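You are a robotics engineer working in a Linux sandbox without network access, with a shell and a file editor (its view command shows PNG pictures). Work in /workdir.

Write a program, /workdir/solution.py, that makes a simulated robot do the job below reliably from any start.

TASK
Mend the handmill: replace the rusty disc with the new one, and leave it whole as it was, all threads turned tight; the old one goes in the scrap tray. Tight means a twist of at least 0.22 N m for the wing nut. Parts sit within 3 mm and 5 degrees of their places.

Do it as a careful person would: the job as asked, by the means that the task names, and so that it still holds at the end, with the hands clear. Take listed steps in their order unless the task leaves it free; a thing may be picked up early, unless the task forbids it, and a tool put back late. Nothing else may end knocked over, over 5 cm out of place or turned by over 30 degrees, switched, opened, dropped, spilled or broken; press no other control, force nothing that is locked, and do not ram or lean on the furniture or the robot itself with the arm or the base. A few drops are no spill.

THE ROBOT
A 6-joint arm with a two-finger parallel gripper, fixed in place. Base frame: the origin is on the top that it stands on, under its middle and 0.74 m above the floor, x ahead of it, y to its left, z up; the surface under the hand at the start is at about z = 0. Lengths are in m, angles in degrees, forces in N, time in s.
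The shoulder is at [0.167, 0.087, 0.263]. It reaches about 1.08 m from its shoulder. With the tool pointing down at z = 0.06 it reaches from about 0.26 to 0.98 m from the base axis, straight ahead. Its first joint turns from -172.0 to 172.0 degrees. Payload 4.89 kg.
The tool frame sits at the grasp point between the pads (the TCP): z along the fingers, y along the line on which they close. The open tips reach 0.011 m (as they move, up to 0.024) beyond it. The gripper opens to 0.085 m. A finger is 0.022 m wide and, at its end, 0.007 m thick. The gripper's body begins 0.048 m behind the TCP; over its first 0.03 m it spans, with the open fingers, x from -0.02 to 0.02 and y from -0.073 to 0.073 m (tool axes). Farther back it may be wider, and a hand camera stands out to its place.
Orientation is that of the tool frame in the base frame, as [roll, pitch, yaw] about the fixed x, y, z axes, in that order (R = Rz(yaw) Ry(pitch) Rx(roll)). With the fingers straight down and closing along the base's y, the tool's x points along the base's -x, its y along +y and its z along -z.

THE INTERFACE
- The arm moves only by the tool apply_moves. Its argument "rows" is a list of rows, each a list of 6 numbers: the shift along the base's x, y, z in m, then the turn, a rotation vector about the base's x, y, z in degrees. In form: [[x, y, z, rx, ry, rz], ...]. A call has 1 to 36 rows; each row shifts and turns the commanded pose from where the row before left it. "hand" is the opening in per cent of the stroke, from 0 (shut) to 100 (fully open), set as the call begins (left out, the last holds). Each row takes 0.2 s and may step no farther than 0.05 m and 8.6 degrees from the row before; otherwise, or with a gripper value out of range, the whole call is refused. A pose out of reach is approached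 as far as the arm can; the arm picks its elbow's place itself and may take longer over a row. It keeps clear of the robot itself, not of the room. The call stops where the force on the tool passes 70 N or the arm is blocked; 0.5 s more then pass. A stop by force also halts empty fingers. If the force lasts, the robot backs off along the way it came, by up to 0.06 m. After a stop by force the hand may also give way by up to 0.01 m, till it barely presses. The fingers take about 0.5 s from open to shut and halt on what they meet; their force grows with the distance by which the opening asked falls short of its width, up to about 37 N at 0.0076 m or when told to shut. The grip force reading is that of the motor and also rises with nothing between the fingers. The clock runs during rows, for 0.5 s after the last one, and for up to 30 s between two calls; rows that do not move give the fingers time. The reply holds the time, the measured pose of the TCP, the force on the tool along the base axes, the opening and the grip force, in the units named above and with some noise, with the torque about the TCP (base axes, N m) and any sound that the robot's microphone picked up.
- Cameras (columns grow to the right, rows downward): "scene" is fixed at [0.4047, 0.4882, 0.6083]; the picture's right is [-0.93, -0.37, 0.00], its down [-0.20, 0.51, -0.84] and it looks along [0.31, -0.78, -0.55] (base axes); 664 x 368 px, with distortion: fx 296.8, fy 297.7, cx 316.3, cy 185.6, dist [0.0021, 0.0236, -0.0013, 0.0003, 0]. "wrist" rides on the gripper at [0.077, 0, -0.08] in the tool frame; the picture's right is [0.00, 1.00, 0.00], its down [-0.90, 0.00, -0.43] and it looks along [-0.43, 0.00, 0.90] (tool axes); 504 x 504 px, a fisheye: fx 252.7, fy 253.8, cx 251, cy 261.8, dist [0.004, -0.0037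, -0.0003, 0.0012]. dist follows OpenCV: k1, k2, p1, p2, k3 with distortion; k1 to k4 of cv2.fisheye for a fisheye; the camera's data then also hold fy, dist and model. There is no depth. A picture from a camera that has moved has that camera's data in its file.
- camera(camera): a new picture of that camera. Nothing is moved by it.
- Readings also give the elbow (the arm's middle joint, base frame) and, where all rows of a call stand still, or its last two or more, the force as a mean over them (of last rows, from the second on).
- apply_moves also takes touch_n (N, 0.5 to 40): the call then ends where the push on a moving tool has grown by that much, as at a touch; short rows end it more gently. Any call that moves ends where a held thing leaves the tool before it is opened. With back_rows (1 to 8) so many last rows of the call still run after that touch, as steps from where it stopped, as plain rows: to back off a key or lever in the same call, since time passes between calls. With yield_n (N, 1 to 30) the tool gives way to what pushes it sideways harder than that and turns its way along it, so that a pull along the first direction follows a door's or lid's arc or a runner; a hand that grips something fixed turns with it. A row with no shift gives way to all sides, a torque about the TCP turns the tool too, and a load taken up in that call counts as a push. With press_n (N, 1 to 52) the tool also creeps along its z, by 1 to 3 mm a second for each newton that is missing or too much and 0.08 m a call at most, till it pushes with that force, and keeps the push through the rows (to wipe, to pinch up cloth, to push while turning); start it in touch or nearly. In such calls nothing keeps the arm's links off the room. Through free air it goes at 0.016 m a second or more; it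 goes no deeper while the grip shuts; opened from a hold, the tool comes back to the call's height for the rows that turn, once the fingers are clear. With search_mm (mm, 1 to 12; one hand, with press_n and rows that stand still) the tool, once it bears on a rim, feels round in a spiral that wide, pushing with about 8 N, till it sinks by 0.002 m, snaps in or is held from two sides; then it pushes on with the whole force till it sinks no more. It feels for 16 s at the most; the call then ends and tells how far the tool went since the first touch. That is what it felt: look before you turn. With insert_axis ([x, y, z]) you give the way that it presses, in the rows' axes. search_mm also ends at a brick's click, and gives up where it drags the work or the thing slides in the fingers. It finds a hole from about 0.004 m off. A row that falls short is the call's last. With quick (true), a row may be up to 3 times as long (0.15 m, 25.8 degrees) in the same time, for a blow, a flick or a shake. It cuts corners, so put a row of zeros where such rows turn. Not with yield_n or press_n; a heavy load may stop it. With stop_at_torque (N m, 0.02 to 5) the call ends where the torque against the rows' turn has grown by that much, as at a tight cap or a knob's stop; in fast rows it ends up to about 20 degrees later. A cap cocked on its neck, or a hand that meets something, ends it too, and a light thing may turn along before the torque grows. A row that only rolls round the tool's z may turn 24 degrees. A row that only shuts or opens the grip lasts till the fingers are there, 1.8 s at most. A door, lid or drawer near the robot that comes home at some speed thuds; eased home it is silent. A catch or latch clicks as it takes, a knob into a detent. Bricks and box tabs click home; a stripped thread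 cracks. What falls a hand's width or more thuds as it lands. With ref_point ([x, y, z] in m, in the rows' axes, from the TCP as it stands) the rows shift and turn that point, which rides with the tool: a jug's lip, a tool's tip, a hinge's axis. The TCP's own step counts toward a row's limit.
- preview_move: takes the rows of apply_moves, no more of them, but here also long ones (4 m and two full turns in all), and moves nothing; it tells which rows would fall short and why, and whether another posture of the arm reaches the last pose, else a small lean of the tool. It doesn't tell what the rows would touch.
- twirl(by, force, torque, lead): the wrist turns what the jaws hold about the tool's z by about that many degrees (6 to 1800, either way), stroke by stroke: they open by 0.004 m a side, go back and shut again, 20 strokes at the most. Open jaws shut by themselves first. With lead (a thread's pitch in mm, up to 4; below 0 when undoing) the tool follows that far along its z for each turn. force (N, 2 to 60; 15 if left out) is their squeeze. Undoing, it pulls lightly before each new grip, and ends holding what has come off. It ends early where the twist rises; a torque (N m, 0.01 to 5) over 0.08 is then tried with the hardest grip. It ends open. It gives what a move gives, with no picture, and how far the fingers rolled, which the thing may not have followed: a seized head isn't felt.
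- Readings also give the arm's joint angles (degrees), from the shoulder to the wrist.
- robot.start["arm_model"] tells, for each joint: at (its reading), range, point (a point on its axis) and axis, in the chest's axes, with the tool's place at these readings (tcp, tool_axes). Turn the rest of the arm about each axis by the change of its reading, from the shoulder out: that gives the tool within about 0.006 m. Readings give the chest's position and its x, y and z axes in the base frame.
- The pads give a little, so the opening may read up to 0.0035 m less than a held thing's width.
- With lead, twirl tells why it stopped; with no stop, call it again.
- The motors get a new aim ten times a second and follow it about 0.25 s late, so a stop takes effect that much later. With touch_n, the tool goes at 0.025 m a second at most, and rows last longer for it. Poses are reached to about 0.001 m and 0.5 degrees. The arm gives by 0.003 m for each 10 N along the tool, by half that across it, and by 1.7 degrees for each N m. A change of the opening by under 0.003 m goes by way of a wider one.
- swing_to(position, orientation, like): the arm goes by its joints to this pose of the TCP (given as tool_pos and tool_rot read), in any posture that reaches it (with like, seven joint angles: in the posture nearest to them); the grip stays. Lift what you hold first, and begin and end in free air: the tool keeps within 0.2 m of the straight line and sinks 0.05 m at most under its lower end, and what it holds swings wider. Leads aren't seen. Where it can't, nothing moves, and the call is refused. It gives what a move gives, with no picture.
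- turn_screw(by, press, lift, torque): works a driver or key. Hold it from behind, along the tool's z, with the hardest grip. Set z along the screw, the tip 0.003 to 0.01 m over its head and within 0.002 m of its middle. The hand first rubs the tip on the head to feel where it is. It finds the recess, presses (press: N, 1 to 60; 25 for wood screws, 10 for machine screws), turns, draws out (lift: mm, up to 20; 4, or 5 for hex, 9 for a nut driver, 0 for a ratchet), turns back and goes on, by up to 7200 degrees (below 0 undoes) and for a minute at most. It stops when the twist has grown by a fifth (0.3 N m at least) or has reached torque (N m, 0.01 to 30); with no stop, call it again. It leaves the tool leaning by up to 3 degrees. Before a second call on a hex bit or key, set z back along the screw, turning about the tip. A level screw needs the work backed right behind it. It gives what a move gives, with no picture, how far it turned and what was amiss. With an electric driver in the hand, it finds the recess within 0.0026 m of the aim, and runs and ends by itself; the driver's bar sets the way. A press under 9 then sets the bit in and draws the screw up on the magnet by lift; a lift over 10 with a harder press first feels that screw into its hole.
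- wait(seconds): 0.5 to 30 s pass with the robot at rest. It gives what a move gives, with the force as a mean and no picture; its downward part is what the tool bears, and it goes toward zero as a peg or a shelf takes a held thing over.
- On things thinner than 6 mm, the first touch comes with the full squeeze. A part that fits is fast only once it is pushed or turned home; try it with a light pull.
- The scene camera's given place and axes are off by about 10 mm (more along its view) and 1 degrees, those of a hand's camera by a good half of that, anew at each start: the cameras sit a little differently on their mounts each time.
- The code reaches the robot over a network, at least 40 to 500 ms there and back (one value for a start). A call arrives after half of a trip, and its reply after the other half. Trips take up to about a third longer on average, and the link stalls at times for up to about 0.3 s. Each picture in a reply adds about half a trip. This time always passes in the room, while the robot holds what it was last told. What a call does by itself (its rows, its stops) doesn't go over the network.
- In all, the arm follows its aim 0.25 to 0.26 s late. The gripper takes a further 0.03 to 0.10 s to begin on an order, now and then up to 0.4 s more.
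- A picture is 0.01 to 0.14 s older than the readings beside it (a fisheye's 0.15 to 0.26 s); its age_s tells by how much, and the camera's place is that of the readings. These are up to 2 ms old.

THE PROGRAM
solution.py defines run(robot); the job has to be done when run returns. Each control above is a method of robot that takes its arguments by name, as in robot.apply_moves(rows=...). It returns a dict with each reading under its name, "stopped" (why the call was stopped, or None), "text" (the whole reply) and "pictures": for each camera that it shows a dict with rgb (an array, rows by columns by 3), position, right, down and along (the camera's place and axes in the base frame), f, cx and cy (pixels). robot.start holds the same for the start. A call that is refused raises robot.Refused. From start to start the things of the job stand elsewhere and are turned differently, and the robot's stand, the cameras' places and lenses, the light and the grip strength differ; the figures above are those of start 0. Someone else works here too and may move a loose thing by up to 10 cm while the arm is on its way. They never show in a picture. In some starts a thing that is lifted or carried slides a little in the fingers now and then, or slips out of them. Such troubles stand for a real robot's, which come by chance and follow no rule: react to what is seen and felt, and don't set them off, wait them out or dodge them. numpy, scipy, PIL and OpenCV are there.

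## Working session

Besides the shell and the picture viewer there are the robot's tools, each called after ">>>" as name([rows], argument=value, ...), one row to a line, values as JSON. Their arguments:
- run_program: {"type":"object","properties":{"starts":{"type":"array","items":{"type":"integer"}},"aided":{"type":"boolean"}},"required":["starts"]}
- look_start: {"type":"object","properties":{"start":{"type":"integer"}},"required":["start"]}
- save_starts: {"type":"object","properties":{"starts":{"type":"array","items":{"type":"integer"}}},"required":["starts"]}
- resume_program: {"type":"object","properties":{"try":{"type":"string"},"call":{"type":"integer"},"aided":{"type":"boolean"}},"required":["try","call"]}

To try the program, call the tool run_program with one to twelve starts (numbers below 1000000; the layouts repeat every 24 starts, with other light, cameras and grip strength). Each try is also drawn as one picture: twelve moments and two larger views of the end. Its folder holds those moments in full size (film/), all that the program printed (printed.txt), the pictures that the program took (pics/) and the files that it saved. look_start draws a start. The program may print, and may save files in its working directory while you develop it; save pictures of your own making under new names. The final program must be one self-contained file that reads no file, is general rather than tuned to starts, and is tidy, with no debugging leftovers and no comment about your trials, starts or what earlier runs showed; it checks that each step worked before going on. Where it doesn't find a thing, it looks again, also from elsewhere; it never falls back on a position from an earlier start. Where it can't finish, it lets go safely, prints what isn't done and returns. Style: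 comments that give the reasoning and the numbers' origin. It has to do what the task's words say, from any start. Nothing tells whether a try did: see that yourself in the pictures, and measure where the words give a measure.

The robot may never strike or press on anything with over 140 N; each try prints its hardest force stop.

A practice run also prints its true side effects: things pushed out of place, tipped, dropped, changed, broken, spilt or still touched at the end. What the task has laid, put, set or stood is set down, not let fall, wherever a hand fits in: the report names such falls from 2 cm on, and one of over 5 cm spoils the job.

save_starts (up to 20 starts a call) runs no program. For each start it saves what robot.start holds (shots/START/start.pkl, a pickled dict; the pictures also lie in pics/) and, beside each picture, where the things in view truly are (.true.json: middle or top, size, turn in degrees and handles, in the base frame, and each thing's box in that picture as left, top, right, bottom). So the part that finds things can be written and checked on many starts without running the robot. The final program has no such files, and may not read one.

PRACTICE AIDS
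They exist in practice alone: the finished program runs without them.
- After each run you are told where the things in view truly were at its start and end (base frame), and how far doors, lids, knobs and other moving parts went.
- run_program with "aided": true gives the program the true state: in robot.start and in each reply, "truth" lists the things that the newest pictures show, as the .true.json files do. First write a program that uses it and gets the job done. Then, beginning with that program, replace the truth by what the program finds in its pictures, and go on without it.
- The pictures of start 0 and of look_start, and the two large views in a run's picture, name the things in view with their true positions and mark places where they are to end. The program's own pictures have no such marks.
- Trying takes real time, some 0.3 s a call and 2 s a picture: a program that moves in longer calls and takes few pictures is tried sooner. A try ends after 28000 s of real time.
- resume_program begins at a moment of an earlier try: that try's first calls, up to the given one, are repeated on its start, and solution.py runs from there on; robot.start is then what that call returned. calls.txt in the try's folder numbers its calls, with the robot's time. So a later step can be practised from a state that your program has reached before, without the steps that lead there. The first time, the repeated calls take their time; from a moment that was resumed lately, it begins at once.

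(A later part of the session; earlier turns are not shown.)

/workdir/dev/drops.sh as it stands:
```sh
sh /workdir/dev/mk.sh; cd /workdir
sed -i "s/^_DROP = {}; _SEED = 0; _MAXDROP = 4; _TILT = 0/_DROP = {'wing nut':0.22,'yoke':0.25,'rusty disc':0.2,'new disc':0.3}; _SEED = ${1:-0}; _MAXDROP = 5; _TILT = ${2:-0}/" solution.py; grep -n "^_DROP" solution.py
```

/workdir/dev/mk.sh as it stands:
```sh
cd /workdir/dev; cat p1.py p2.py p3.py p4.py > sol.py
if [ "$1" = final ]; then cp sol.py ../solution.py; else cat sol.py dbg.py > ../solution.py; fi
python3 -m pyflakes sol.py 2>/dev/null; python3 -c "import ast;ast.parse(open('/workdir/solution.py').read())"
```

```bash
cd /workdir/dev; cat p3.py; cat sum.py
```

```text
# ---------------------------------------------------------------- the arm

class Stuck(Exception):
    """The job cannot go on."""


class Slipped(Exception):
    """The held part has left the fingers."""


STILL = [0.0] * 6
DOWN = np.diag([1.0, -1.0, -1.0])
STROKE = 0.085         # of the gripper
UPPER_ARM, FOREARM = 0.425, 0.392  # these and the wrist's offsets are from the arm's model
WRIST_OFFSET = 0.1333  # the wrist runs this far beside the plane of the first joint
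ROLL_LIMIT = 170       # the last joint ends at 175
SWING_LIMIT = -101     # some 5 degrees farther to the right the arm meets the robot's body
GIVE = 0.00015         # m for each N across the tool
ERECT = 160            # the tool's tilt is 180 straight down; under this the hand counts as leaning
CRUISE = 0.25          # at this height a held yoke clears the mill


def pointing_down(point, yaw):
    """The tool with its fingers straight down and its camera on the side of yaw."""
    return Pose(point, turn('z', yaw) @ DOWN)


def raised(pose, dz):
    return Pose(pose.t + dz * UP, pose.R)


def at_least(pose, z):
    return raised(pose, max(0, z - pose.t[2]))


def row(a, b):
    return np.r_[b.t - a.t, Rot.from_matrix(b.R @ a.R.T).as_rotvec(degrees=True)]


def roll_rows(angle, step=23):
    """Rows that roll the downward tool clockwise, which is the way to tighten."""
    count = int(abs(angle) / step) + 1
    return [[0, 0, 0, 0, 0, -angle / count]] * count


def opening(gap):
    return float(np.clip(100 * gap / STROKE, 0, 100))


class Arm:
    """Moves are planned from the commanded pose, aim: each call lands some 0.5 mm off it, at random."""

    def __init__(self, robot):
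        self.robot = robot
        self.axis = np.array(robot.start['arm_model']['point'][0][:2])
        self.width = None  # of what the fingers hold
        self.wary = 0.0    # added room for the elbow, once it has met something
        self.keep_to(grid(self.axis, 0.8, 0.005))
        self.read(robot.start)
        self.aim = self.tool

    def read(self, reply):
        self.tool = Pose(reply['tool_pos'], turn('xyz', reply['tool_rot']))
        self.joints, self.gap = reply['joint angles'], reply['finger_gap']
        self.force = np.array(reply.get('mean force', reply['force']))
        self.twist = reply['wrist_torque'][2]
        self.leant = 'leant on' in reply.get('text', '')

    def outward(self, point):
        return heading(bearing(point[:2] - self.axis))

    def swing(self, point):
        """The first joint's angle with the tool straight over a point."""
        beside = np.arcsin(WRIST_OFFSET / np.maximum(apart(point, self.axis), WRIST_OFFSET))
        return bearing(point[..., :2] - self.axis) - np.degrees(beside)

    def roll(self, pose):
        """The last joint's angle at a pose of the tool."""
        return wrap(self.swing(pose.t) + 180 - pose.yaw)

    def wrist(self, pose):
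        """The wrist at a tool pose, as balls of radius 0.045: the forearm's end, its middle, three caps."""
        middle = pose((0, 0, -0.242))
        left = heading(self.swing(middle) + 90)
        back = np.cross(left, pose.R[:, 2])
        offsets = np.array([(0.1, -0.08, 0), (0, 0, 0), (0.1, -0.16, 0), (0.16, 0, 0), (0, 0, -0.05)])
        return middle + offsets @ [back / np.linalg.norm(back), left, pose.R[:, 2]]

    def rolled(self, point, roll):
        return pointing_down(point, self.swing(point) + 180 - roll)

    def keep_to(self, points):
        """Have the hand swing only over these points, as far as they are in easy reach."""
        self.room = points[(apart(points, self.axis) < 0.8) & (self.swing(points) > SWING_LIMIT)][:, :2]

    def wide(self, pose, more=0.0):
        """The nearest upright pose at which hand and elbow have room to swing.

        The nearer and higher the tool, the farther back the elbow stands. Swung to the right it is
        over the table; otherwise it is behind the foot, where a wall or a pier may be, and has to
        stay nearly over the shoulder.
        """
        back = np.interp(bearing(self.room - self.axis), (-15, 5), (0.11, 0.03))
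        drop = np.sqrt(UPPER_ARM ** 2 - back ** 2) - pose.t[2] + 0.021  # from the elbow to the wrist
        ahead = np.sqrt(np.maximum(FOREARM ** 2 - drop ** 2, 0)) - back + 0.1
        least = np.maximum(np.hypot(ahead, WRIST_OFFSET), 0.3) + self.wary + more
        cost = apart(self.room, pose.t) + 10 * np.maximum(least - apart(self.room, self.axis), 0)
        point = pose.t if cost.min() < 0.004 else np.r_[self.room[cost.argmin()], pose.t[2]]
        return self.rolled(point, self.roll(pose))

    def between(self, a, b, step, angle):
        """Poses after a and up to b that go round the base and never wind the wrist past its end."""
        spin = self.swing(b.t) - self.swing(a.t) - self.roll(b) + self.roll(a)
        ends = np.array([[apart(p.t, self.axis), bearing(self.outward(p.t)), p.t[2], yaw,
                          *Rot.from_matrix(pointing_down(p.t, p.yaw).R.T @ p.R).as_rotvec(degrees=True)]
                         for p, yaw in ((a, a.yaw), (b, a.yaw + spin))])
        change = ends[1] - ends[0]
        length = np.linalg.norm(change[:3] * [1, np.radians(ends[:, 0].max()), 1])
        count = int(np.ceil(max(length / step, (abs(spin) + np.linalg.norm(change[4:])) / angle) - 1e-6))
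        return [pointing_down(np.r_[self.axis, z] + r * heading(side), yaw) * Pose(R=rotation(lean))
                for r, side, z, yaw, *lean in np.linspace(*ends, count + 1)[1:]]

    def path(self, way, step=0.04, angle=8.0, leaning=(0.01, 2.5)):
        """The rows that lead through some poses; slowly where the hand leans and the wrist stands out."""
        poses = [pose for a, b in zip([self.aim, *way], way)
                 for pose in self.between(a, b, *(leaning if min(a.tilt, b.tilt) < ERECT else (step, angle)))]
        return [row(a, b) for a, b in zip([self.aim, *poses], poses)]

    def route(self, goal, clear):
        """Waypoints up, across and down, or None if out of reach; clear gives a point's safe height."""
        ends, ways = [self.aim, goal], []
        if apart(self.aim.t, goal.t) < 0.15 and abs(self.roll(goal) - self.roll(self.aim)) < 50:
            height = max(clear(p.t) for p in ends)
            ways.append([at_least(p, height) for p in ends] + [goal])
        low = [at_least(p, clear(p.t)) for p in ends]
        for more in (0, 0.04):
            a, b = (self.wide(at_least(p, CRUISE), more) for p in ends)
            across = [self.wide(p, more) for p in self.between(a, b, 0.2, 120)]
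            ways.append([low[0], a, *across, low[1], goal])
        for way in ways:
            rows = np.array(self.path(way, 0.12, 25, (0.12, 25)) + [STILL])
            if 'would fall short' not in self.robot.preview_move(rows=rows.tolist()):
                return way
        return None

    def do(self, rows, **options):
        """Run rows. Returns why they were stopped, if they were."""
        for first in range(0, len(rows), 36):
            batch = np.array(rows[first:first + 36], float)
            reply = self.robot.apply_moves(rows=batch.tolist(), **options)
            self.read(reply)
            for step in batch:
                self.aim = Pose(self.aim.t + step[:3], rotation(step[3:]) @ self.aim.R)
            miss = abs(row(self.aim, self.tool))
            if reply['stopped'] or 'press_n' in options or miss[:3].max() > 0.008 or miss[3:].max() > 3:
                self.aim = self.tool
            if self.width and self.gap < self.width - 0.004:
                self.width = None
                raise Slipped
            if reply['stopped']:
                return reply['stopped']
        return None

    def travel(self, goal, clear, tries=3, **options):
        """Go to a pose; tells whether the arm got there."""
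        for _ in range(tries):
            way = self.route(goal, clear)
            if way is None:
                break
            step = 0.025 if self.width else 0.04  # what slips out of a slow hand is apt to land upright
            stopped = self.do(self.path(way, step) + [STILL], **options)
            if self.leant or stopped and 'held thing' not in stopped:  # never push on
                if self.tool.tilt < ERECT:  # a leaning hand brings the forearm low
                    self.shift(0.08 * UP, touch_n=15)
                    break
                self.wary += 0.03
                if self.wary > 0.1 or self.shift(0.03 * self.outward(self.tool.t), 0.01, touch_n=15):
                    raise Stuck('something is in the way of the arm')
            elif not stopped and np.linalg.norm(self.tool.t - goal.t) < 0.008:
                self.aim = Pose(0.75 * self.aim.t + 0.25 * self.tool.t, self.aim.R)  # errors don't pile up
                return True
        return False

    def posed(self, joints):
        """The tool's pose at some joint angles, by the arm's model."""
        model, pose = self.robot.start['arm_model'], Pose(self.robot.start['chest position'])
        for angle, at, point, axis in zip(joints, model['at'], model['point'], model['axis']):
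            spin = rotation((angle - at) * np.array(axis))
            pose = pose * Pose(point - spin @ point, spin)
        return pose * Pose(model['tcp'], np.transpose(model['tool_axes']))

    def unfold(self, point):
        """Flip a wrist that is folded back under the forearm, as the hand cannot get low like that.

        On the way the hand sticks out by 0.39 to the left of the arm, so this is done high over a
        free point. Short steps keep the elbow over the shoulder; one long swing would throw it back.
        """
        if self.joints[5] > 0:
            return
        folded = np.r_[max(bearing(point[:2] - self.axis) - 25, SWING_LIMIT), 5, 0, 80, self.joints[4:]]
        for joints in np.linspace(folded, np.r_[folded[:4], 85, 90, 0], 4):
            goal = self.posed(joints)
            angles = Rot.from_matrix(goal.R).as_euler('xyz', degrees=True).tolist()
            reply = self.robot.swing_to(position=goal.t.tolist(), orientation=angles, like=joints.tolist())
            self.read(reply)
            self.aim = self.tool
            if reply['stopped']:
                raise Stuck('something is in the way of the arm')

    def shift(self, vector, step=0.02, still=0, **options):
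        count = int(np.linalg.norm(vector) / step) + 1
        return self.do([[*(np.array(vector) / count), 0, 0, 0]] * count + [STILL] * still, **options)

    def feel_down(self, distance, force=3, step=0.004):
        """Go down till the tool touches; tells whether it did."""
        start = self.aim
        touched = bool(self.shift(-distance * UP, step, touch_n=force))
        if touched:
            self.aim = raised(start, self.tool.t[2] - start.t[2])
        return touched

    def weigh(self):
        self.do([STILL] * 3)
        return self.force

    def open(self, gap, rows=()):
        self.width = None
        self.do([STILL] * (3 if len(rows) else 1) + list(rows), hand=opening(gap))

    def grip(self, width):
        """Close on something of a known width, with the full squeeze; tells whether it is there."""
        self.do([STILL] * 3, hand=opening(width - 0.012))
        if self.gap > width + 0.003:  # the fingers may be slow to start
            self.do([STILL] * 2)
        self.width = width if abs(self.gap - width) < 0.003 else None
        return bool(self.width)
import sys,re,glob
for d in sorted(glob.glob(f'/workdir/runs/{sys.argv[1]}_*')):
    L=open(d+'/log.txt').read().split('\n'); tw=[]
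    for i,l in enumerate(L):
        if 'run_down:' in l and 'True' in l:
            m=re.search(r'T\[.*?, .*?, (.*?)\]',L[i-1]); tw.append(float(m[1]))
    F=max(max(abs(float(x)) for x in m[1].split()) for l in L if (m:=re.search(r' F\[(.*?)\]',l)))
    bad=[' '.join(l.split()[1:3]) for l in L if re.match(r'\d+s (close_on|sits_well|fit_part|screw_on|unscrew|scrap|set_down|start_thread):.* False',l)]
    lost=[l.split('lose: ')[1][:9] for l in L if 's lose:' in l]
    print(d[-4:],tw,'Fmax',F,'leant' if any('leant' in l for l in L) else '',[w for w in ('thud','crack') if any(w in l for l in L)],'lost',lost,bad)
```

```bash
cd /workdir/dev; sh drops.sh 7 15
```

```text
1573:_DROP = {'wing nut':0.22,'yoke':0.25,'rusty disc':0.2,'new disc':0.3}; _SEED = 7; _MAXDROP = 5; _TILT = 15
```

>>> run_program(starts=[13008,13009,13010,13011,13012,13013,13014,13015,13016,13017,13018,13019], aided=true)

```text
start 13008: the program ran to its end; ended at 610 s after 397 calls; force stops 0; side effects: cm worn was dropped, not set down; picture: runs/070_start13008/film.png
truly, at the start (base frame, m): handmill body middle [0.326, -0.073, 0.07], turned -172.0 degrees; new disc middle [0.732, 0.078, 0.023], turned 100.0 degrees; mill yoke middle [0.325, -0.064, 0.117], turned -172.0 degrees; wing nut middle [0.388, -0.054, 0.14], turned -172.0 degrees; wing nut middle [0.261, -0.073, 0.14], turned -172.0 degrees; rusty disc middle [0.325, -0.064, 0.099], turned -172.0 degrees; scrap tray top [0.109, -0.283, 0.004], turned -164.0 degrees
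truly, at the end (base frame, m): handmill body middle [0.355, -0.082, 0.07], turned -176.0 degrees; new disc middle [0.732, 0.078, 0.023], turned 100.0 degrees; mill yoke middle [0.587, -0.155, 0.039], turned -160.0 degrees; wing nut middle [0.582, 0.022, 0.022], turned -120.0 degrees; wing nut middle [0.58, 0.12, 0.022], turned -120.0 degrees; rusty disc middle [0.51, -0.057, 0.013], turned 131.0 degrees; scrap tray top [0.109, -0.283, 0.004], turned -164.0 degrees; mill parts board middle [0.669, 0.076, 0.005], turned -113.0 degrees
The rusty disc has slipped and is fetched again.
Stopped, as the rusty disc would not go where it should. Not done: scrap the rusty disc, fit the new disc, turn it square, put the yoke back, screw a wing nut tight, screw a wing nut tight, leave the mill whole in its place.
t 609.7 calls 397

start 13009: the program ran to its end; ended at 1106 s after 678 calls; force stops 0; side effects: none; picture: runs/070_start13009/film.png
truly, at the start (base frame, m): handmill body middle [0.446, -0.07, 0.07], turned -76.0 degrees; new disc middle [0.297, 0.171, 0.023], turned 9.0 degrees; mill yoke middle [0.436, -0.072, 0.117], turned -76.0 degrees; wing nut middle [0.421, -0.01, 0.14], turned -76.0 degrees; wing nut middle [0.451, -0.134, 0.14], turned -76.0 degrees; rusty disc middle [0.436, -0.072, 0.099], turned -76.0 degrees; scrap tray top [0.624, -0.293, 0.004], turned -63.0 degrees; scrap tray middle [0.624, -0.293, 0.014], turned -63.0 degrees
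truly, at the end (base frame, m): handmill body middle [0.445, -0.069, 0.07], turned -76.0 degrees; new disc middle [0.436, -0.072, 0.099], turned 14.0 degrees; mill yoke middle [0.435, -0.071, 0.117], turned -76.0 degrees; wing nut middle [0.42, -0.01, 0.14], turned -162.0 degrees; wing nut middle [0.45, -0.134, 0.14], turned -176.0 degrees; rusty disc middle [0.624, -0.294, 0.017], turned -60.0 degrees; scrap tray top [0.624, -0.293, 0.004], turned -63.0 degrees; scrap tray middle [0.624, -0.293, 0.014], turned -63.0 degrees; mill leaflet middle [0.794, -0.006, 0.133], turned -45.0 degrees
The new disc has slipped and is fetched again.
The new disc has slipped and is fetched again.
The yoke has slipped and is fetched again.
The wing nut has slipped and is fetched again.
The wing nut has slipped and is fetched again.
A wing nut is turned tight with 0.62 N m.
A wing nut is turned tight with 0.54 N m.
The mill is mended.
t 1105.7 calls 678

start 13010: the program ran to its end; ended at 569 s after 353 calls; force stops 0; side effects: none; picture: runs/070_start13010/film.png
truly, at the start (base frame, m): handmill body middle [0.164, 0.495, 0.07], turned 45.0 degrees; new disc middle [0.041, 0.358, 0.013], turned 9.0 degrees; mill yoke middle [0.171, 0.488, 0.117], turned 45.0 degrees; wing nut middle [0.126, 0.443, 0.14], turned 45.0 degrees; wing nut middle [0.217, 0.533, 0.14], turned 45.0 degrees; rusty disc middle [0.171, 0.488, 0.099], turned 45.0 degrees; scrap tray top [0.333, 0.689, 0.004], turned 18.0 degrees; scrap tray middle [0.333, 0.689, 0.014], turned 18.0 degrees
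truly, at the end (base frame, m): handmill body middle [0.164, 0.495, 0.07], turned 45.0 degrees; new disc middle [0.041, 0.358, 0.013], turned 9.0 degrees; mill yoke middle [0.171, 0.487, 0.117], turned 45.0 degrees; wing nut middle [0.254, 0.772, 0.007], turned 145.0 degrees; wing nut middle [0.216, 0.532, 0.14], turned 45.0 degrees; rusty disc middle [0.171, 0.487, 0.099], turned 45.0 degrees; scrap tray top [0.333, 0.689, 0.004], turned 18.0 degrees; scrap tray middle [0.333, 0.689, 0.014], turned 18.0 degrees; mill leaflet middle [0.12, 0.926, 0.133], turned 38.0 degrees
The wing nut has slipped and is fetched again.
The wing nut has slipped and is fetched again.
The wing nut has slipped and is fetched again.
The wing nut has slipped and is fetched again.
Stopped, as the wing nut would not go where it should. Not done: take a wing nut off, take a wing nut off, take the yoke off, scrap the rusty disc, fit the new disc, turn it square, put the yoke back, screw a wing nut tight, screw a wing nut tight, leave the mill whole in its place.
t 568.7 calls 353

start 13011: the program ran to its end; ended at 944 s after 595 calls; force stops 0; side effects: none; picture: runs/070_start13011/film.png
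truly, at the start (base frame, m): handmill body middle [0.275, -0.312, 0.07], turned -92.0 degrees; new disc middle [0.403, -0.05, 0.023], turned -170.0 degrees; mill yoke middle [0.265, -0.312, 0.117], turned -92.0 degrees; wing nut middle [0.268, -0.248, 0.14], turned -92.0 degrees; wing nut middle [0.262, -0.376, 0.14], turned -92.0 degrees; rusty disc middle [0.265, -0.312, 0.099], turned -92.0 degrees; scrap tray top [0.219, -0.594, 0.004], turned -61.0 degrees; scrap tray middle [0.219, -0.594, 0.014], turned -61.0 degrees; mill leaflet middle [0.568, -0.525, 0.133], turned -94.0 degrees
truly, at the end (base frame, m): handmill body middle [0.275, -0.312, 0.07], turned -92.0 degrees; new disc middle [0.264, -0.311, 0.099], turned 177.0 degrees; mill yoke middle [0.54, -0.164, 0.013], turned 120.0 degrees; wing nut middle [0.524, 0.001, 0.012], turned 61.0 degrees; wing nut middle [0.485, 0.09, 0.012], turned 63.0 degrees; rusty disc middle [0.223, -0.595, 0.017], turned -94.0 degrees; scrap tray top [0.219, -0.594, 0.004], turned -61.0 degrees; mill parts board middle [0.294, -0.02, 0.005], turned -83.0 degrees; mill leaflet middle [0.568, -0.525, 0.133], turned -94.0 degrees
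The yoke has slipped and is fetched again.
The rusty disc has slipped and is fetched again.
The rusty disc has slipped and is fetched again.
The yoke has slipped and is fetched again.
The yoke has slipped and is fetched again.
Stopped, as the yoke would not go where it should. Not done: put the yoke back, screw a wing nut tight, screw a wing nut tight, leave the mill whole in its place.
t 944.3 calls 595

start 13012: the program ran to its end; ended at 1016 s after 524 calls; force stops 0; side effects: none; picture: runs/070_start13012/film.png
truly, at the start (base frame, m): handmill body middle [0.406, 0.01, 0.07], turned -43.0 degrees; new disc middle [0.322, 0.319, 0.023], turned 118.0 degrees; mill yoke middle [0.399, 0.003, 0.117], turned -43.0 degrees; wing nut middle [0.352, 0.046, 0.14], turned -43.0 degrees; wing nut middle [0.445, -0.041, 0.14], turned -43.0 degrees; rusty disc middle [0.399, 0.003, 0.099], turned -43.0 degrees; scrap tray top [0.571, -0.211, 0.004], turned -17.0 degrees; mill leaflet middle [0.823, -0.091, 0.133], turned -43.0 degrees
truly, at the end (base frame, m): handmill body middle [0.405, 0.01, 0.07], turned -43.0 degrees; new disc middle [0.322, 0.319, 0.023], turned 118.0 degrees; mill yoke middle [0.398, 0.003, 0.117], turned -43.0 degrees; wing nut middle [0.365, 0.079, 0.032], turned -115.0 degrees; wing nut middle [0.445, -0.041, 0.14], turned -43.0 degrees; rusty disc middle [0.398, 0.003, 0.099], turned -43.0 degrees; scrap tray top [0.571, -0.211, 0.004], turned -17.0 degrees; scrap tray middle [0.571, -0.211, 0.014], turned -17.0 degrees; mill leaflet middle [0.823, -0.091, 0.133], turned -43.0 degrees
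The wing nut has slipped and is fetched again.
Stopped, as the wing nut cannot be found. Not done: take a wing nut off, take a wing nut off, take the yoke off, scrap the rusty disc, fit the new disc, turn it square, put the yoke back, screw a wing nut tight, screw a wing nut tight, leave the mill whole in its place.
t 1015.5 calls 524

start 13013: the program ran to its end; ended at 1005 s after 600 calls; force stops 0; side effects: none; picture: runs/070_start13013/film.png
truly, at the start (base frame, m): handmill body middle [0.342, 0.011, 0.07], turned -165.0 degrees; new disc middle [0.558, 0.185, 0.022], turned -28.0 degrees; mill yoke middle [0.339, 0.02, 0.117], turned -165.0 degrees; wing nut middle [0.401, 0.037, 0.14], turned -165.0 degrees; wing nut middle [0.277, 0.004, 0.14], turned -165.0 degrees; rusty disc middle [0.339, 0.02, 0.099], turned -165.0 degrees; scrap tray top [0.214, -0.245, 0.004], turned -144.0 degrees; mill parts board middle [0.608, 0.32, 0.005], turned -125.0 degrees
truly, at the end (base frame, m): handmill body middle [0.341, 0.013, 0.07], turned -162.0 degrees; new disc middle [0.339, 0.023, 0.099], turned -72.0 degrees; mill yoke middle [0.338, 0.023, 0.117], turned -163.0 degrees; wing nut middle [0.399, 0.041, 0.14], turned 29.0 degrees; wing nut middle [0.277, 0.003, 0.14], turned 12.0 degrees; rusty disc middle [0.22, -0.239, 0.017], turned 150.0 degrees; scrap tray top [0.214, -0.245, 0.004], turned -144.0 degrees; mill leaflet middle [0.408, -0.38, 0.133], turned -133.0 degrees
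The yoke has slipped and is fetched again.
A wing nut is turned tight with 0.60 N m.
The wing nut has slipped and is fetched again.
A wing nut is turned tight with 0.51 N m.
The mill is mended.
t 1005.1 calls 600

start 13014: the program ran to its end; ended at 1165 s after 729 calls; force stops 6, the hardest at 70 N; side effects: none; picture: runs/070_start13014/film.png
truly, at the start (base frame, m): handmill body middle [0.307, 0.162, 0.07], turned -127.0 degrees; new disc middle [0.37, 0.434, 0.023], turned 79.0 degrees; mill yoke middle [0.299, 0.168, 0.117], turned -127.0 degrees; wing nut middle [0.337, 0.219, 0.14], turned -127.0 degrees; wing nut middle [0.261, 0.117, 0.14], turned -127.0 degrees; rusty disc middle [0.299, 0.168, 0.099], turned -127.0 degrees; scrap tray top [0.283, -0.161, 0.004], turned -99.0 degrees; mill leaflet middle [0.578, -0.105, 0.133], turned -91.0 degrees
truly, at the end (base frame, m): handmill body middle [0.356, 0.307, 0.07], turned -58.0 degrees; new disc middle [0.343, 0.501, 0.023], turned 83.0 degrees; mill yoke middle [0.349, 0.301, 0.117], turned -58.0 degrees; wing nut middle [0.293, 0.622, 0.022], turned -55.0 degrees; wing nut middle [0.333, 0.046, 0.007], turned -78.0 degrees; rusty disc middle [0.348, 0.302, 0.099], turned -58.0 degrees; scrap tray top [0.283, -0.161, 0.004], turned -99.0 degrees; mill leaflet middle [0.578, -0.105, 0.133], turned -91.0 degrees
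The wing nut has slipped and is fetched again.
Stopped, as the wing nut would not go where it should. Not done: take a wing nut off, take the yoke off, scrap the rusty disc, fit the new disc, turn it square, put the yoke back, screw a wing nut tight, screw a wing nut tight, leave the mill whole in its place.
t 1165.0 calls 729

start 13015: the program ran to its end; ended at 590 s after 415 calls; force stops 2, the hardest at 70 N; side effects: none; picture: runs/070_start13015/film.png
truly, at the start (base frame, m): handmill body middle [0.49, -0.143, 0.07], turned -39.0 degrees; new disc middle [0.429, 0.105, 0.021], turned 102.0 degrees; mill yoke middle [0.484, -0.151, 0.117], turned -39.0 degrees; wing nut middle [0.434, -0.111, 0.14], turned -39.0 degrees; wing nut middle [0.534, -0.191, 0.14], turned -39.0 degrees; rusty disc middle [0.484, -0.151, 0.099], turned -39.0 degrees; scrap tray top [0.714, -0.36, 0.004], turned -65.0 degrees; scrap tray middle [0.714, -0.36, 0.014], turned -65.0 degrees
truly, at the end (base frame, m): handmill body middle [0.49, -0.143, 0.07], turned -39.0 degrees; new disc middle [0.432, 0.105, 0.021], turned 101.0 degrees; mill yoke middle [0.483, -0.151, 0.117], turned -39.0 degrees; wing nut middle [0.39, 0.169, 0.017], turned 146.0 degrees; wing nut middle [0.533, -0.191, 0.14], turned -39.0 degrees; rusty disc middle [0.483, -0.151, 0.099], turned -39.0 degrees; scrap tray top [0.714, -0.36, 0.004], turned -65.0 degrees; mill parts board middle [0.335, 0.231, 0.005], turned -26.0 degrees
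The wing nut has slipped and is fetched again.
The wing nut has slipped and is fetched again.
The wing nut has slipped and is fetched again.
The wing nut has slipped and is fetched again.
The wing nut has slipped and is fetched again.
Stopped, as the wing nut would not go where it should. Not done: take a wing nut off, take a wing nut off, take the yoke off, scrap the rusty disc, fit the new disc, turn it square, put the yoke back, screw a wing nut tight, screw a wing nut tight, leave the mill whole in its place.
t 589.8 calls 415

start 13016: the program ran to its end; ended at 715 s after 781 calls; force stops 1, the hardest at 70 N; side effects: none; picture: runs/070_start13016/film.png
truly, at the start (base frame, m): handmill body middle [0.36, -0.213, 0.07], turned 142.0 degrees; new disc middle [0.772, -0.344, 0.023], turned -100.0 degrees; mill yoke middle [0.366, -0.205, 0.117], turned 142.0 degrees; wing nut middle [0.416, -0.244, 0.14], turned 142.0 degrees; wing nut middle [0.315, -0.165, 0.14], turned 142.0 degrees; rusty disc middle [0.366, -0.205, 0.099], turned 142.0 degrees; scrap tray top [0.072, -0.278, 0.004], turned -170.0 degrees; mill parts board middle [0.742, -0.259, 0.005], turned -154.0 degrees
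truly, at the end (base frame, m): handmill body middle [0.376, -0.207, 0.07], turned 136.0 degrees; new disc middle [0.772, -0.344, 0.023], turned -100.0 degrees; mill yoke middle [0.382, -0.199, 0.117], turned 136.0 degrees; wing nut middle [0.619, -0.214, 0.022], turned -140.0 degrees; wing nut middle [0.278, -0.129, 0.008], turned -59.0 degrees; rusty disc middle [0.382, -0.199, 0.099], turned 136.0 degrees; scrap tray top [0.072, -0.278, 0.004], turned -170.0 degrees; scrap tray middle [0.072, -0.278, 0.014], turned -170.0 degrees
The wing nut has slipped and is fetched again.
Stopped, as the wing nut would not go where it should. Not done: take a wing nut off, take the yoke off, scrap the rusty disc, fit the new disc, turn it square, put the yoke back, screw a wing nut tight, screw a wing nut tight, leave the mill whole in its place.
t 714.9 calls 781

start 13017: the program ran to its end; ended at 701 s after 458 calls; force stops 0; side effects: none; picture: runs/070_start13017/film.png
truly, at the start (base frame, m): handmill body middle [0.445, -0.071, 0.07], turned -10.0 degrees; new disc middle [0.283, 0.257, 0.023], turned 15.0 degrees; mill yoke middle [0.443, -0.081, 0.117], turned -10.0 degrees; wing nut middle [0.38, -0.069, 0.14], turned -10.0 degrees; wing nut middle [0.506, -0.092, 0.14], turned -10.0 degrees; rusty disc middle [0.443, -0.081, 0.099], turned -10.0 degrees; scrap tray top [0.643, -0.26, 0.004], turned -44.0 degrees; scrap tray middle [0.643, -0.26, 0.014], turned -44.0 degrees
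truly, at the end (base frame, m): handmill body middle [0.444, -0.071, 0.07], turned -10.0 degrees; new disc middle [0.443, -0.08, 0.099], turned -10.0 degrees; mill yoke middle [0.493, -0.017, 0.054], turned -25.0 degrees; wing nut middle [0.545, 0.142, 0.012], turned 82.0 degrees; wing nut middle [0.445, 0.168, 0.012], turned -140.0 degrees; rusty disc middle [0.643, -0.26, 0.017], turned -1.0 degrees; scrap tray top [0.643, -0.26, 0.004], turned -44.0 degrees; scrap tray middle [0.643, -0.26, 0.014], turned -44.0 degrees
The wing nut has slipped and is fetched again.
The yoke has slipped and is fetched again.
Stopped, as the yoke cannot be found. Not done: put the yoke back, screw a wing nut tight, screw a wing nut tight, leave the mill whole in its place.
t 701.4 calls 458

start 13018: the program ran to its end; ended at 908 s after 542 calls; force stops 0; side effects: none; picture: runs/070_start13018/film.png
truly, at the start (base frame, m): handmill body middle [0.371, -0.293, 0.07], turned -158.0 degrees; new disc middle [0.67, -0.317, 0.023], turned 24.0 degrees; mill yoke middle [0.368, -0.283, 0.117], turned -158.0 degrees; wing nut middle [0.427, -0.26, 0.14], turned -158.0 degrees; wing nut middle [0.308, -0.307, 0.14], turned -158.0 degrees; rusty disc middle [0.368, -0.283, 0.099], turned -158.0 degrees; scrap tray top [0.117, -0.284, 0.004], turned -165.0 degrees; mill leaflet middle [0.089, -0.579, 0.133], turned 180.0 degrees; scrap tray middle [0.117, -0.284, 0.014], turned -165.0 degrees
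truly, at the end (base frame, m): handmill body middle [0.372, -0.292, 0.07], turned -158.0 degrees; new disc middle [0.667, -0.325, 0.023], turned 28.0 degrees; mill yoke middle [0.368, -0.283, 0.117], turned -158.0 degrees; wing nut middle [0.427, -0.259, 0.148], turned -146.0 degrees; wing nut middle [0.308, -0.307, 0.14], turned -158.0 degrees; rusty disc middle [0.368, -0.283, 0.099], turned -158.0 degrees; scrap tray top [0.117, -0.284, 0.004], turned -165.0 degrees; mill leaflet middle [0.089, -0.579, 0.133], turned 180.0 degrees; scrap tray middle [0.117, -0.284, 0.014], turned -165.0 degrees
The wing nut has slipped and is fetched again.
Stopped, as the wing nut would not go where it should. Not done: take a wing nut off, take a wing nut off, take the yoke off, scrap the rusty disc, fit the new disc, turn it square, put the yoke back, screw a wing nut tight, screw a wing nut tight, leave the mill whole in its place.
t 908.3 calls 542

start 13019: the program ran to its end; ended at 1402 s after 655 calls; force stops 1, the hardest at 70 N; side effects: none; picture: runs/070_start13019/film.png
truly, at the start (base frame, m): handmill body middle [0.409, 0.21, 0.07], turned 27.0 degrees; new disc middle [0.071, 0.412, 0.023], turned -52.0 degrees; mill yoke middle [0.413, 0.201, 0.117], turned 27.0 degrees; wing nut middle [0.356, 0.173, 0.14], turned 27.0 degrees; wing nut middle [0.47, 0.23, 0.14], turned 27.0 degrees; rusty disc middle [0.413, 0.201, 0.099], turned 27.0 degrees; scrap tray top [0.672, 0.231, 0.004], turned 17.0 degrees
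truly, at the end (base frame, m): handmill body middle [0.408, 0.21, 0.07], turned 26.0 degrees; new disc middle [0.413, 0.201, 0.099], turned -63.0 degrees; mill yoke middle [0.412, 0.202, 0.117], turned 27.0 degrees; wing nut middle [0.355, 0.173, 0.14], turned 48.0 degrees; wing nut middle [0.47, 0.23, 0.14], turned -125.0 degrees; rusty disc middle [0.671, 0.232, 0.017], turned 30.0 degrees; scrap tray top [0.672, 0.231, 0.004], turned 17.0 degrees; scrap tray middle [0.672, 0.231, 0.014], turned 17.0 degrees; mill leaflet middle [0.708, 0.516, 0.133], turned -10.0 degrees
The wing nut has slipped and is fetched again.
The wing nut has slipped and is fetched again.
The wing nut has slipped and is fetched again.
The wing nut has slipped and is fetched again.
A wing nut is turned tight with 0.54 N m.
A wing nut is turned tight with 0.65 N m.
The mill is mended.
t 1401.8 calls 655
```

```bash
cd /workdir; python3 dev/sum.py 070; grep -c leant runs/070_*/log.txt
```

```text
3008 [] Fmax 16.7  [] lost ['rusty dis'] ['sits_well: yoke', 'close_on: rusty', 'close_on: rusty', 'close_on: rusty', 'close_on: rusty', 'close_on: rusty', 'close_on: rusty', 'close_on: rusty', 'close_on: rusty', 'close_on: rusty', 'close_on: rusty', 'close_on: rusty']
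3009 [0.62, 0.54] Fmax 11.4  ['thud'] lost ['new disc ', 'new disc ', 'yoke [([0', 'wing nut ', 'wing nut '] ['close_on: wing', 'close_on: wing', 'start_thread: wing', 'screw_on: wing']
3010 [] Fmax 9.8  ['thud'] lost ['wing nut ', 'wing nut ', 'wing nut ', 'wing nut '] ['sits_well: wing', 'close_on: wing', 'close_on: wing']
3011 [] Fmax 6.5  [] lost ['yoke [([0', 'rusty dis', 'rusty dis', 'yoke [([0', 'yoke [([0'] ['close_on: yoke', 'close_on: yoke', 'close_on: yoke', 'close_on: yoke']
3012 [] Fmax 7.3  ['thud'] lost ['wing nut '] ['close_on: wing', 'close_on: wing', 'close_on: wing', 'close_on: wing', 'close_on: wing', 'close_on: wing', 'close_on: wing', 'close_on: wing']
3013 [0.6, 0.51] Fmax 19.9  ['thud'] lost ['yoke [([0', 'wing nut '] ['sits_well: yoke', 'sits_well: wing', 'start_thread: wing', 'screw_on: wing', 'sits_well: wing']
3014 [] Fmax 17.2  ['thud'] lost ['wing nut '] ['close_on: wing', 'close_on: wing', 'close_on: wing', 'close_on: wing', 'close_on: wing', 'close_on: wing', 'close_on: wing', 'close_on: wing', 'close_on: wing', 'close_on: wing', 'close_on: wing']
3015 [] Fmax 8.4 leant ['thud'] lost ['wing nut ', 'wing nut ', 'wing nut ', 'wing nut ', 'wing nut '] ['close_on: wing', 'close_on: wing', 'sits_well: wing', 'sits_well: wing', 'sits_well: wing', 'close_on: wing']
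3016 [] Fmax 9.5  ['thud'] lost ['wing nut '] ['sits_well: wing', 'close_on: wing', 'close_on: wing', 'close_on: wing', 'close_on: wing', 'close_on: wing', 'close_on: wing', 'close_on: wing', 'close_on: wing', 'close_on: wing', 'close_on: wing', 'close_on: wing']
3017 [] Fmax 13.0  ['thud'] lost ['wing nut ', 'yoke [([0'] ['close_on: wing', 'sits_well: wing', 'sits_well: yoke']
3018 [] Fmax 9.4  [] lost ['wing nut '] ['sits_well: wing', 'close_on: wing', 'close_on: wing', 'close_on: wing', 'close_on: wing', 'close_on: wing', 'close_on: wing', 'close_on: wing', 'close_on: wing', 'close_on: wing', 'close_on: wing', 'close_on: wing']
3019 [0.54, 0.65] Fmax 9.3  ['thud'] lost ['wing nut ', 'wing nut ', 'wing nut ', 'wing nut '] ['close_on: wing', 'close_on: wing', 'sits_well: wing']
runs/070_start13008/log.txt:0
runs/070_start13009/log.txt:0
runs/070_start13010/log.txt:0
runs/070_start13011/log.txt:0
runs/070_start13012/log.txt:0
runs/070_start13013/log.txt:0
runs/070_start13014/log.txt:0
runs/070_start13015/log.txt:2
runs/070_start13016/log.txt:0
runs/070_start13017/log.txt:0
runs/070_start13018/log.txt:0
runs/070_start13019/log.txt:0
```

```bash
cd /workdir/runs; cat > ../dev/lg.sh <<'E'
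# usage: lg.sh RUNDIR [from] : log without move lines, from the first drop on
awk '/DROPPED|Slipped/{f=1} f' /workdir/runs/$1*/log.txt | grep -v "^    fit\|make_out\|^  #" | cut -c1-190
E
sh ../dev/lg.sh 070_start13014 | head -70; echo; sh ../dev/lg.sh 070_start13018 | head -40
```

```text
DROPPED wing nut in unscrew row 4/5 at [270.  125.6 181. ]
370s unscrew RAISED Slipped 
371s lose: wing nut [([0.33, 0.558, 0.022], -60.0, 0), ([0.325, 0.01, 0.007], -169.0, 113)]
390s locate: wing nut <395.7 76.2 4.5 y-132.8 t0.0> err [70.7 66.2  9.5] yaw 36.2 truetilt 113
390s best RAISED Stuck a place is out of reach
390s close_on: wing nut False
390s best: <398.5 79.1 47.5 y-160.0 t180.0> awk 0.06
402s drag: wing nut 
402s take: wing nut False
421s locate: wing nut <322.8 20.2 13.1 y-160.9 t97.5> err [ 1.6 -1.1  4.6] yaw 8.1 truetilt 113
421s best RAISED Stuck a place is out of reach
421s close_on: wing nut False
421s best: <335.3 9.6 41.8 y160.0 t165.0> awk 0.09
456s drag: wing nut 
456s take: wing nut False
500s locate: wing nut <322.7 19.6 12.3 y-164.0 t103.5> err [ 1.  -0.6  2.5] yaw 6.0 truetilt 113
500s best RAISED Stuck a place is out of reach
500s close_on: wing nut False
500s best: <331.9 16.6 39.7 y-120.0 t165.0> awk 0.11
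543s drag: wing nut 
543s take: wing nut False
585s locate: wing nut <321.4 17.8 12.7 y-156.9 t97.4> err [ 1.1 -1.1  4.2] yaw 11.1 truetilt 113
585s best RAISED Stuck a place is out of reach
585s close_on: wing nut False
585s best: <334.7 7.6 41.3 y160.0 t165.0> awk 0.09
621s drag: wing nut 
621s take: wing nut False
665s locate: wing nut <321.6 17.5 12.7 y-157.3 t98.4> err [ 1.2 -1.4  3.9] yaw 10.7 truetilt 113
665s best RAISED Stuck a place is out of reach
665s close_on: wing nut False
665s best: <334.9 7.3 41.1 y160.0 t165.0> awk 0.08
701s drag: wing nut 
701s take: wing nut False
747s locate: wing nut <331.8 25.8 14.7 y-179.2 t86.5> err [6.1 2.8 7.4] yaw -9.2 truetilt 90
747s best: <332.2 4.9 34.9 y-89.2 t150.0> awk 0.15
769s close_on: wing nut False
769s best: <340.7 14.5 45.6 y160.0 t165.0> awk 0.09
806s drag: wing nut 
806s take: wing nut False
814s locate: wing nut <317.3 37.5 11.3 y92.3 t90.0> err [1.3 1.  3.3] yaw -5.7 truetilt 90
814s best RAISED Stuck a place is out of reach
814s close_on: wing nut False
814s best: <337.5 39.1 41.5 y160.0 t165.0> awk 0.12
847s drag: wing nut 
847s take: wing nut False
890s locate: wing nut <317.2 37.7 10.6 y91.6 t90.0> err [1.2 0.  2.6] yaw -6.4 truetilt 90
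890s best RAISED Stuck a place is out of reach
890s close_on: wing nut False
890s best: <337.4 39.2 40.8 y160.0 t165.0> awk 0.12
923s drag: wing nut 
923s take: wing nut False
966s locate: wing nut <316.7 37.9 10.8 y91.9 t90.0> err [0.7 0.3 2.8] yaw -6.1 truetilt 90
966s best RAISED Stuck a place is out of reach
966s close_on: wing nut False
966s best: <335.9 37.6 41.0 y140.0 t165.0> awk 0.12
999s drag: wing nut 
999s take: wing nut False
1042s locate: wing nut <316.6 38.0 10.8 y91.8 t90.0> err [1.6 0.4 2.8] yaw -6.2 truetilt 90
1042s best RAISED Stuck a place is out of reach
1042s close_on: wing nut False
1042s best: <335.8 37.6 41.0 y140.0 t165.0> awk 0.12
1075s drag: wing nut 
1075s take: wing nut False
1119s locate: wing nut <316.4 38.0 10.8 y91.2 t90.0> err [1.4 0.2 2.8] yaw -6.8 truetilt 90
1119s best RAISED Stuck a place is out of reach
1119s close_on: wing nut False
1119s best: <335.5 37.5 41.0 y140.0 t165.0> awk 0.12
1162s drag: wing nut 
1162s take: wing nut False
1162s move RAISED Stuck the wing nut would not go where it should

DROPPED wing nut in unscrew row 3/5 at [ 427.2 -259.2  175.8]
160s unscrew: wing nut True
160s sits_well: wing nut False held <0.0 0.0 39.2 y90.0 t180.0> share 0.52 held:err [ 0.2 -0.2  0.6] yaw -5.4 truetilt 0
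160s free_places: [453. -54.   0.]
160s free_places: [ 613. -209.   10.]
160s best: <613.0 -209.0 49.2 y-50.0 t180.0> awk 0.00
163s set_down RAISED Slipped 
163s park RAISED Slipped 
164s lose: wing nut [([0.427, -0.259, 0.148], -147.0, 0), ([0.308, -0.307, 0.14], -158.0, 0)]
285s locate: wing nut <391.1 -243.9 43.7 y156.0 t180.0> err [ -35.9   15.1 -116.3] yaw -57.0 truetilt 0
285s best RAISED Stuck a place is out of reach
285s close_on: wing nut False
285s best: <392.6 -240.2 62.7 y180.0 t180.0> awk 0.18
303s drag: wing nut 
303s take: wing nut False
323s locate: wing nut <405.9 -260.9 29.1 y137.0 t180.0> err [ -21.1   -1.9 -130.9] yaw -76.0 truetilt 0
323s best RAISED Stuck a place is out of reach
323s close_on: wing nut False
323s best: <409.6 -259.3 48.1 y-100.0 t180.0> awk 0.18
337s drag: wing nut 
337s take: wing nut False
340s locate: wing nut <396.0 -265.4 12.8 y161.2 t90.0> err [ -34.9  -17.7 -135.2] yaw -51.8 truetilt 0
340s best RAISED Stuck a place is out of reach
340s close_on: wing nut False
340s best: <395.7 -275.0 43.8 y0.0 t180.0> awk 0.21
356s drag: wing nut 
356s take: wing nut False
359s locate: wing nut <385.6 -249.9 5.2 y150.0 t0.0> err [ -41.4    9.1 -130.8] yaw -63.0 truetilt 0
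359s best RAISED Stuck a place is out of reach
359s close_on: wing nut False
359s best: <389.2 -248.2 48.2 y0.0 t180.0> awk 0.19
368s drag: wing nut 
368s take: wing nut False
371s locate: wing nut <388.1 -247.6 13.6 y161.5 t90.0> err [ -42.7    0.  -134.4] yaw -51.5 truetilt 0
371s best RAISED Stuck a place is out of reach
371s close_on: wing nut False
371s best: <388.0 -257.7 44.6 y20.0 t180.0> awk 0.20
379s drag: wing nut 
379s take: wing nut False
382s locate: wing nut <392.4 -257.7 29.2 y144.6 t180.0> err [ -34.6    1.3 -130.8] yaw -68.4 truetilt 0
```

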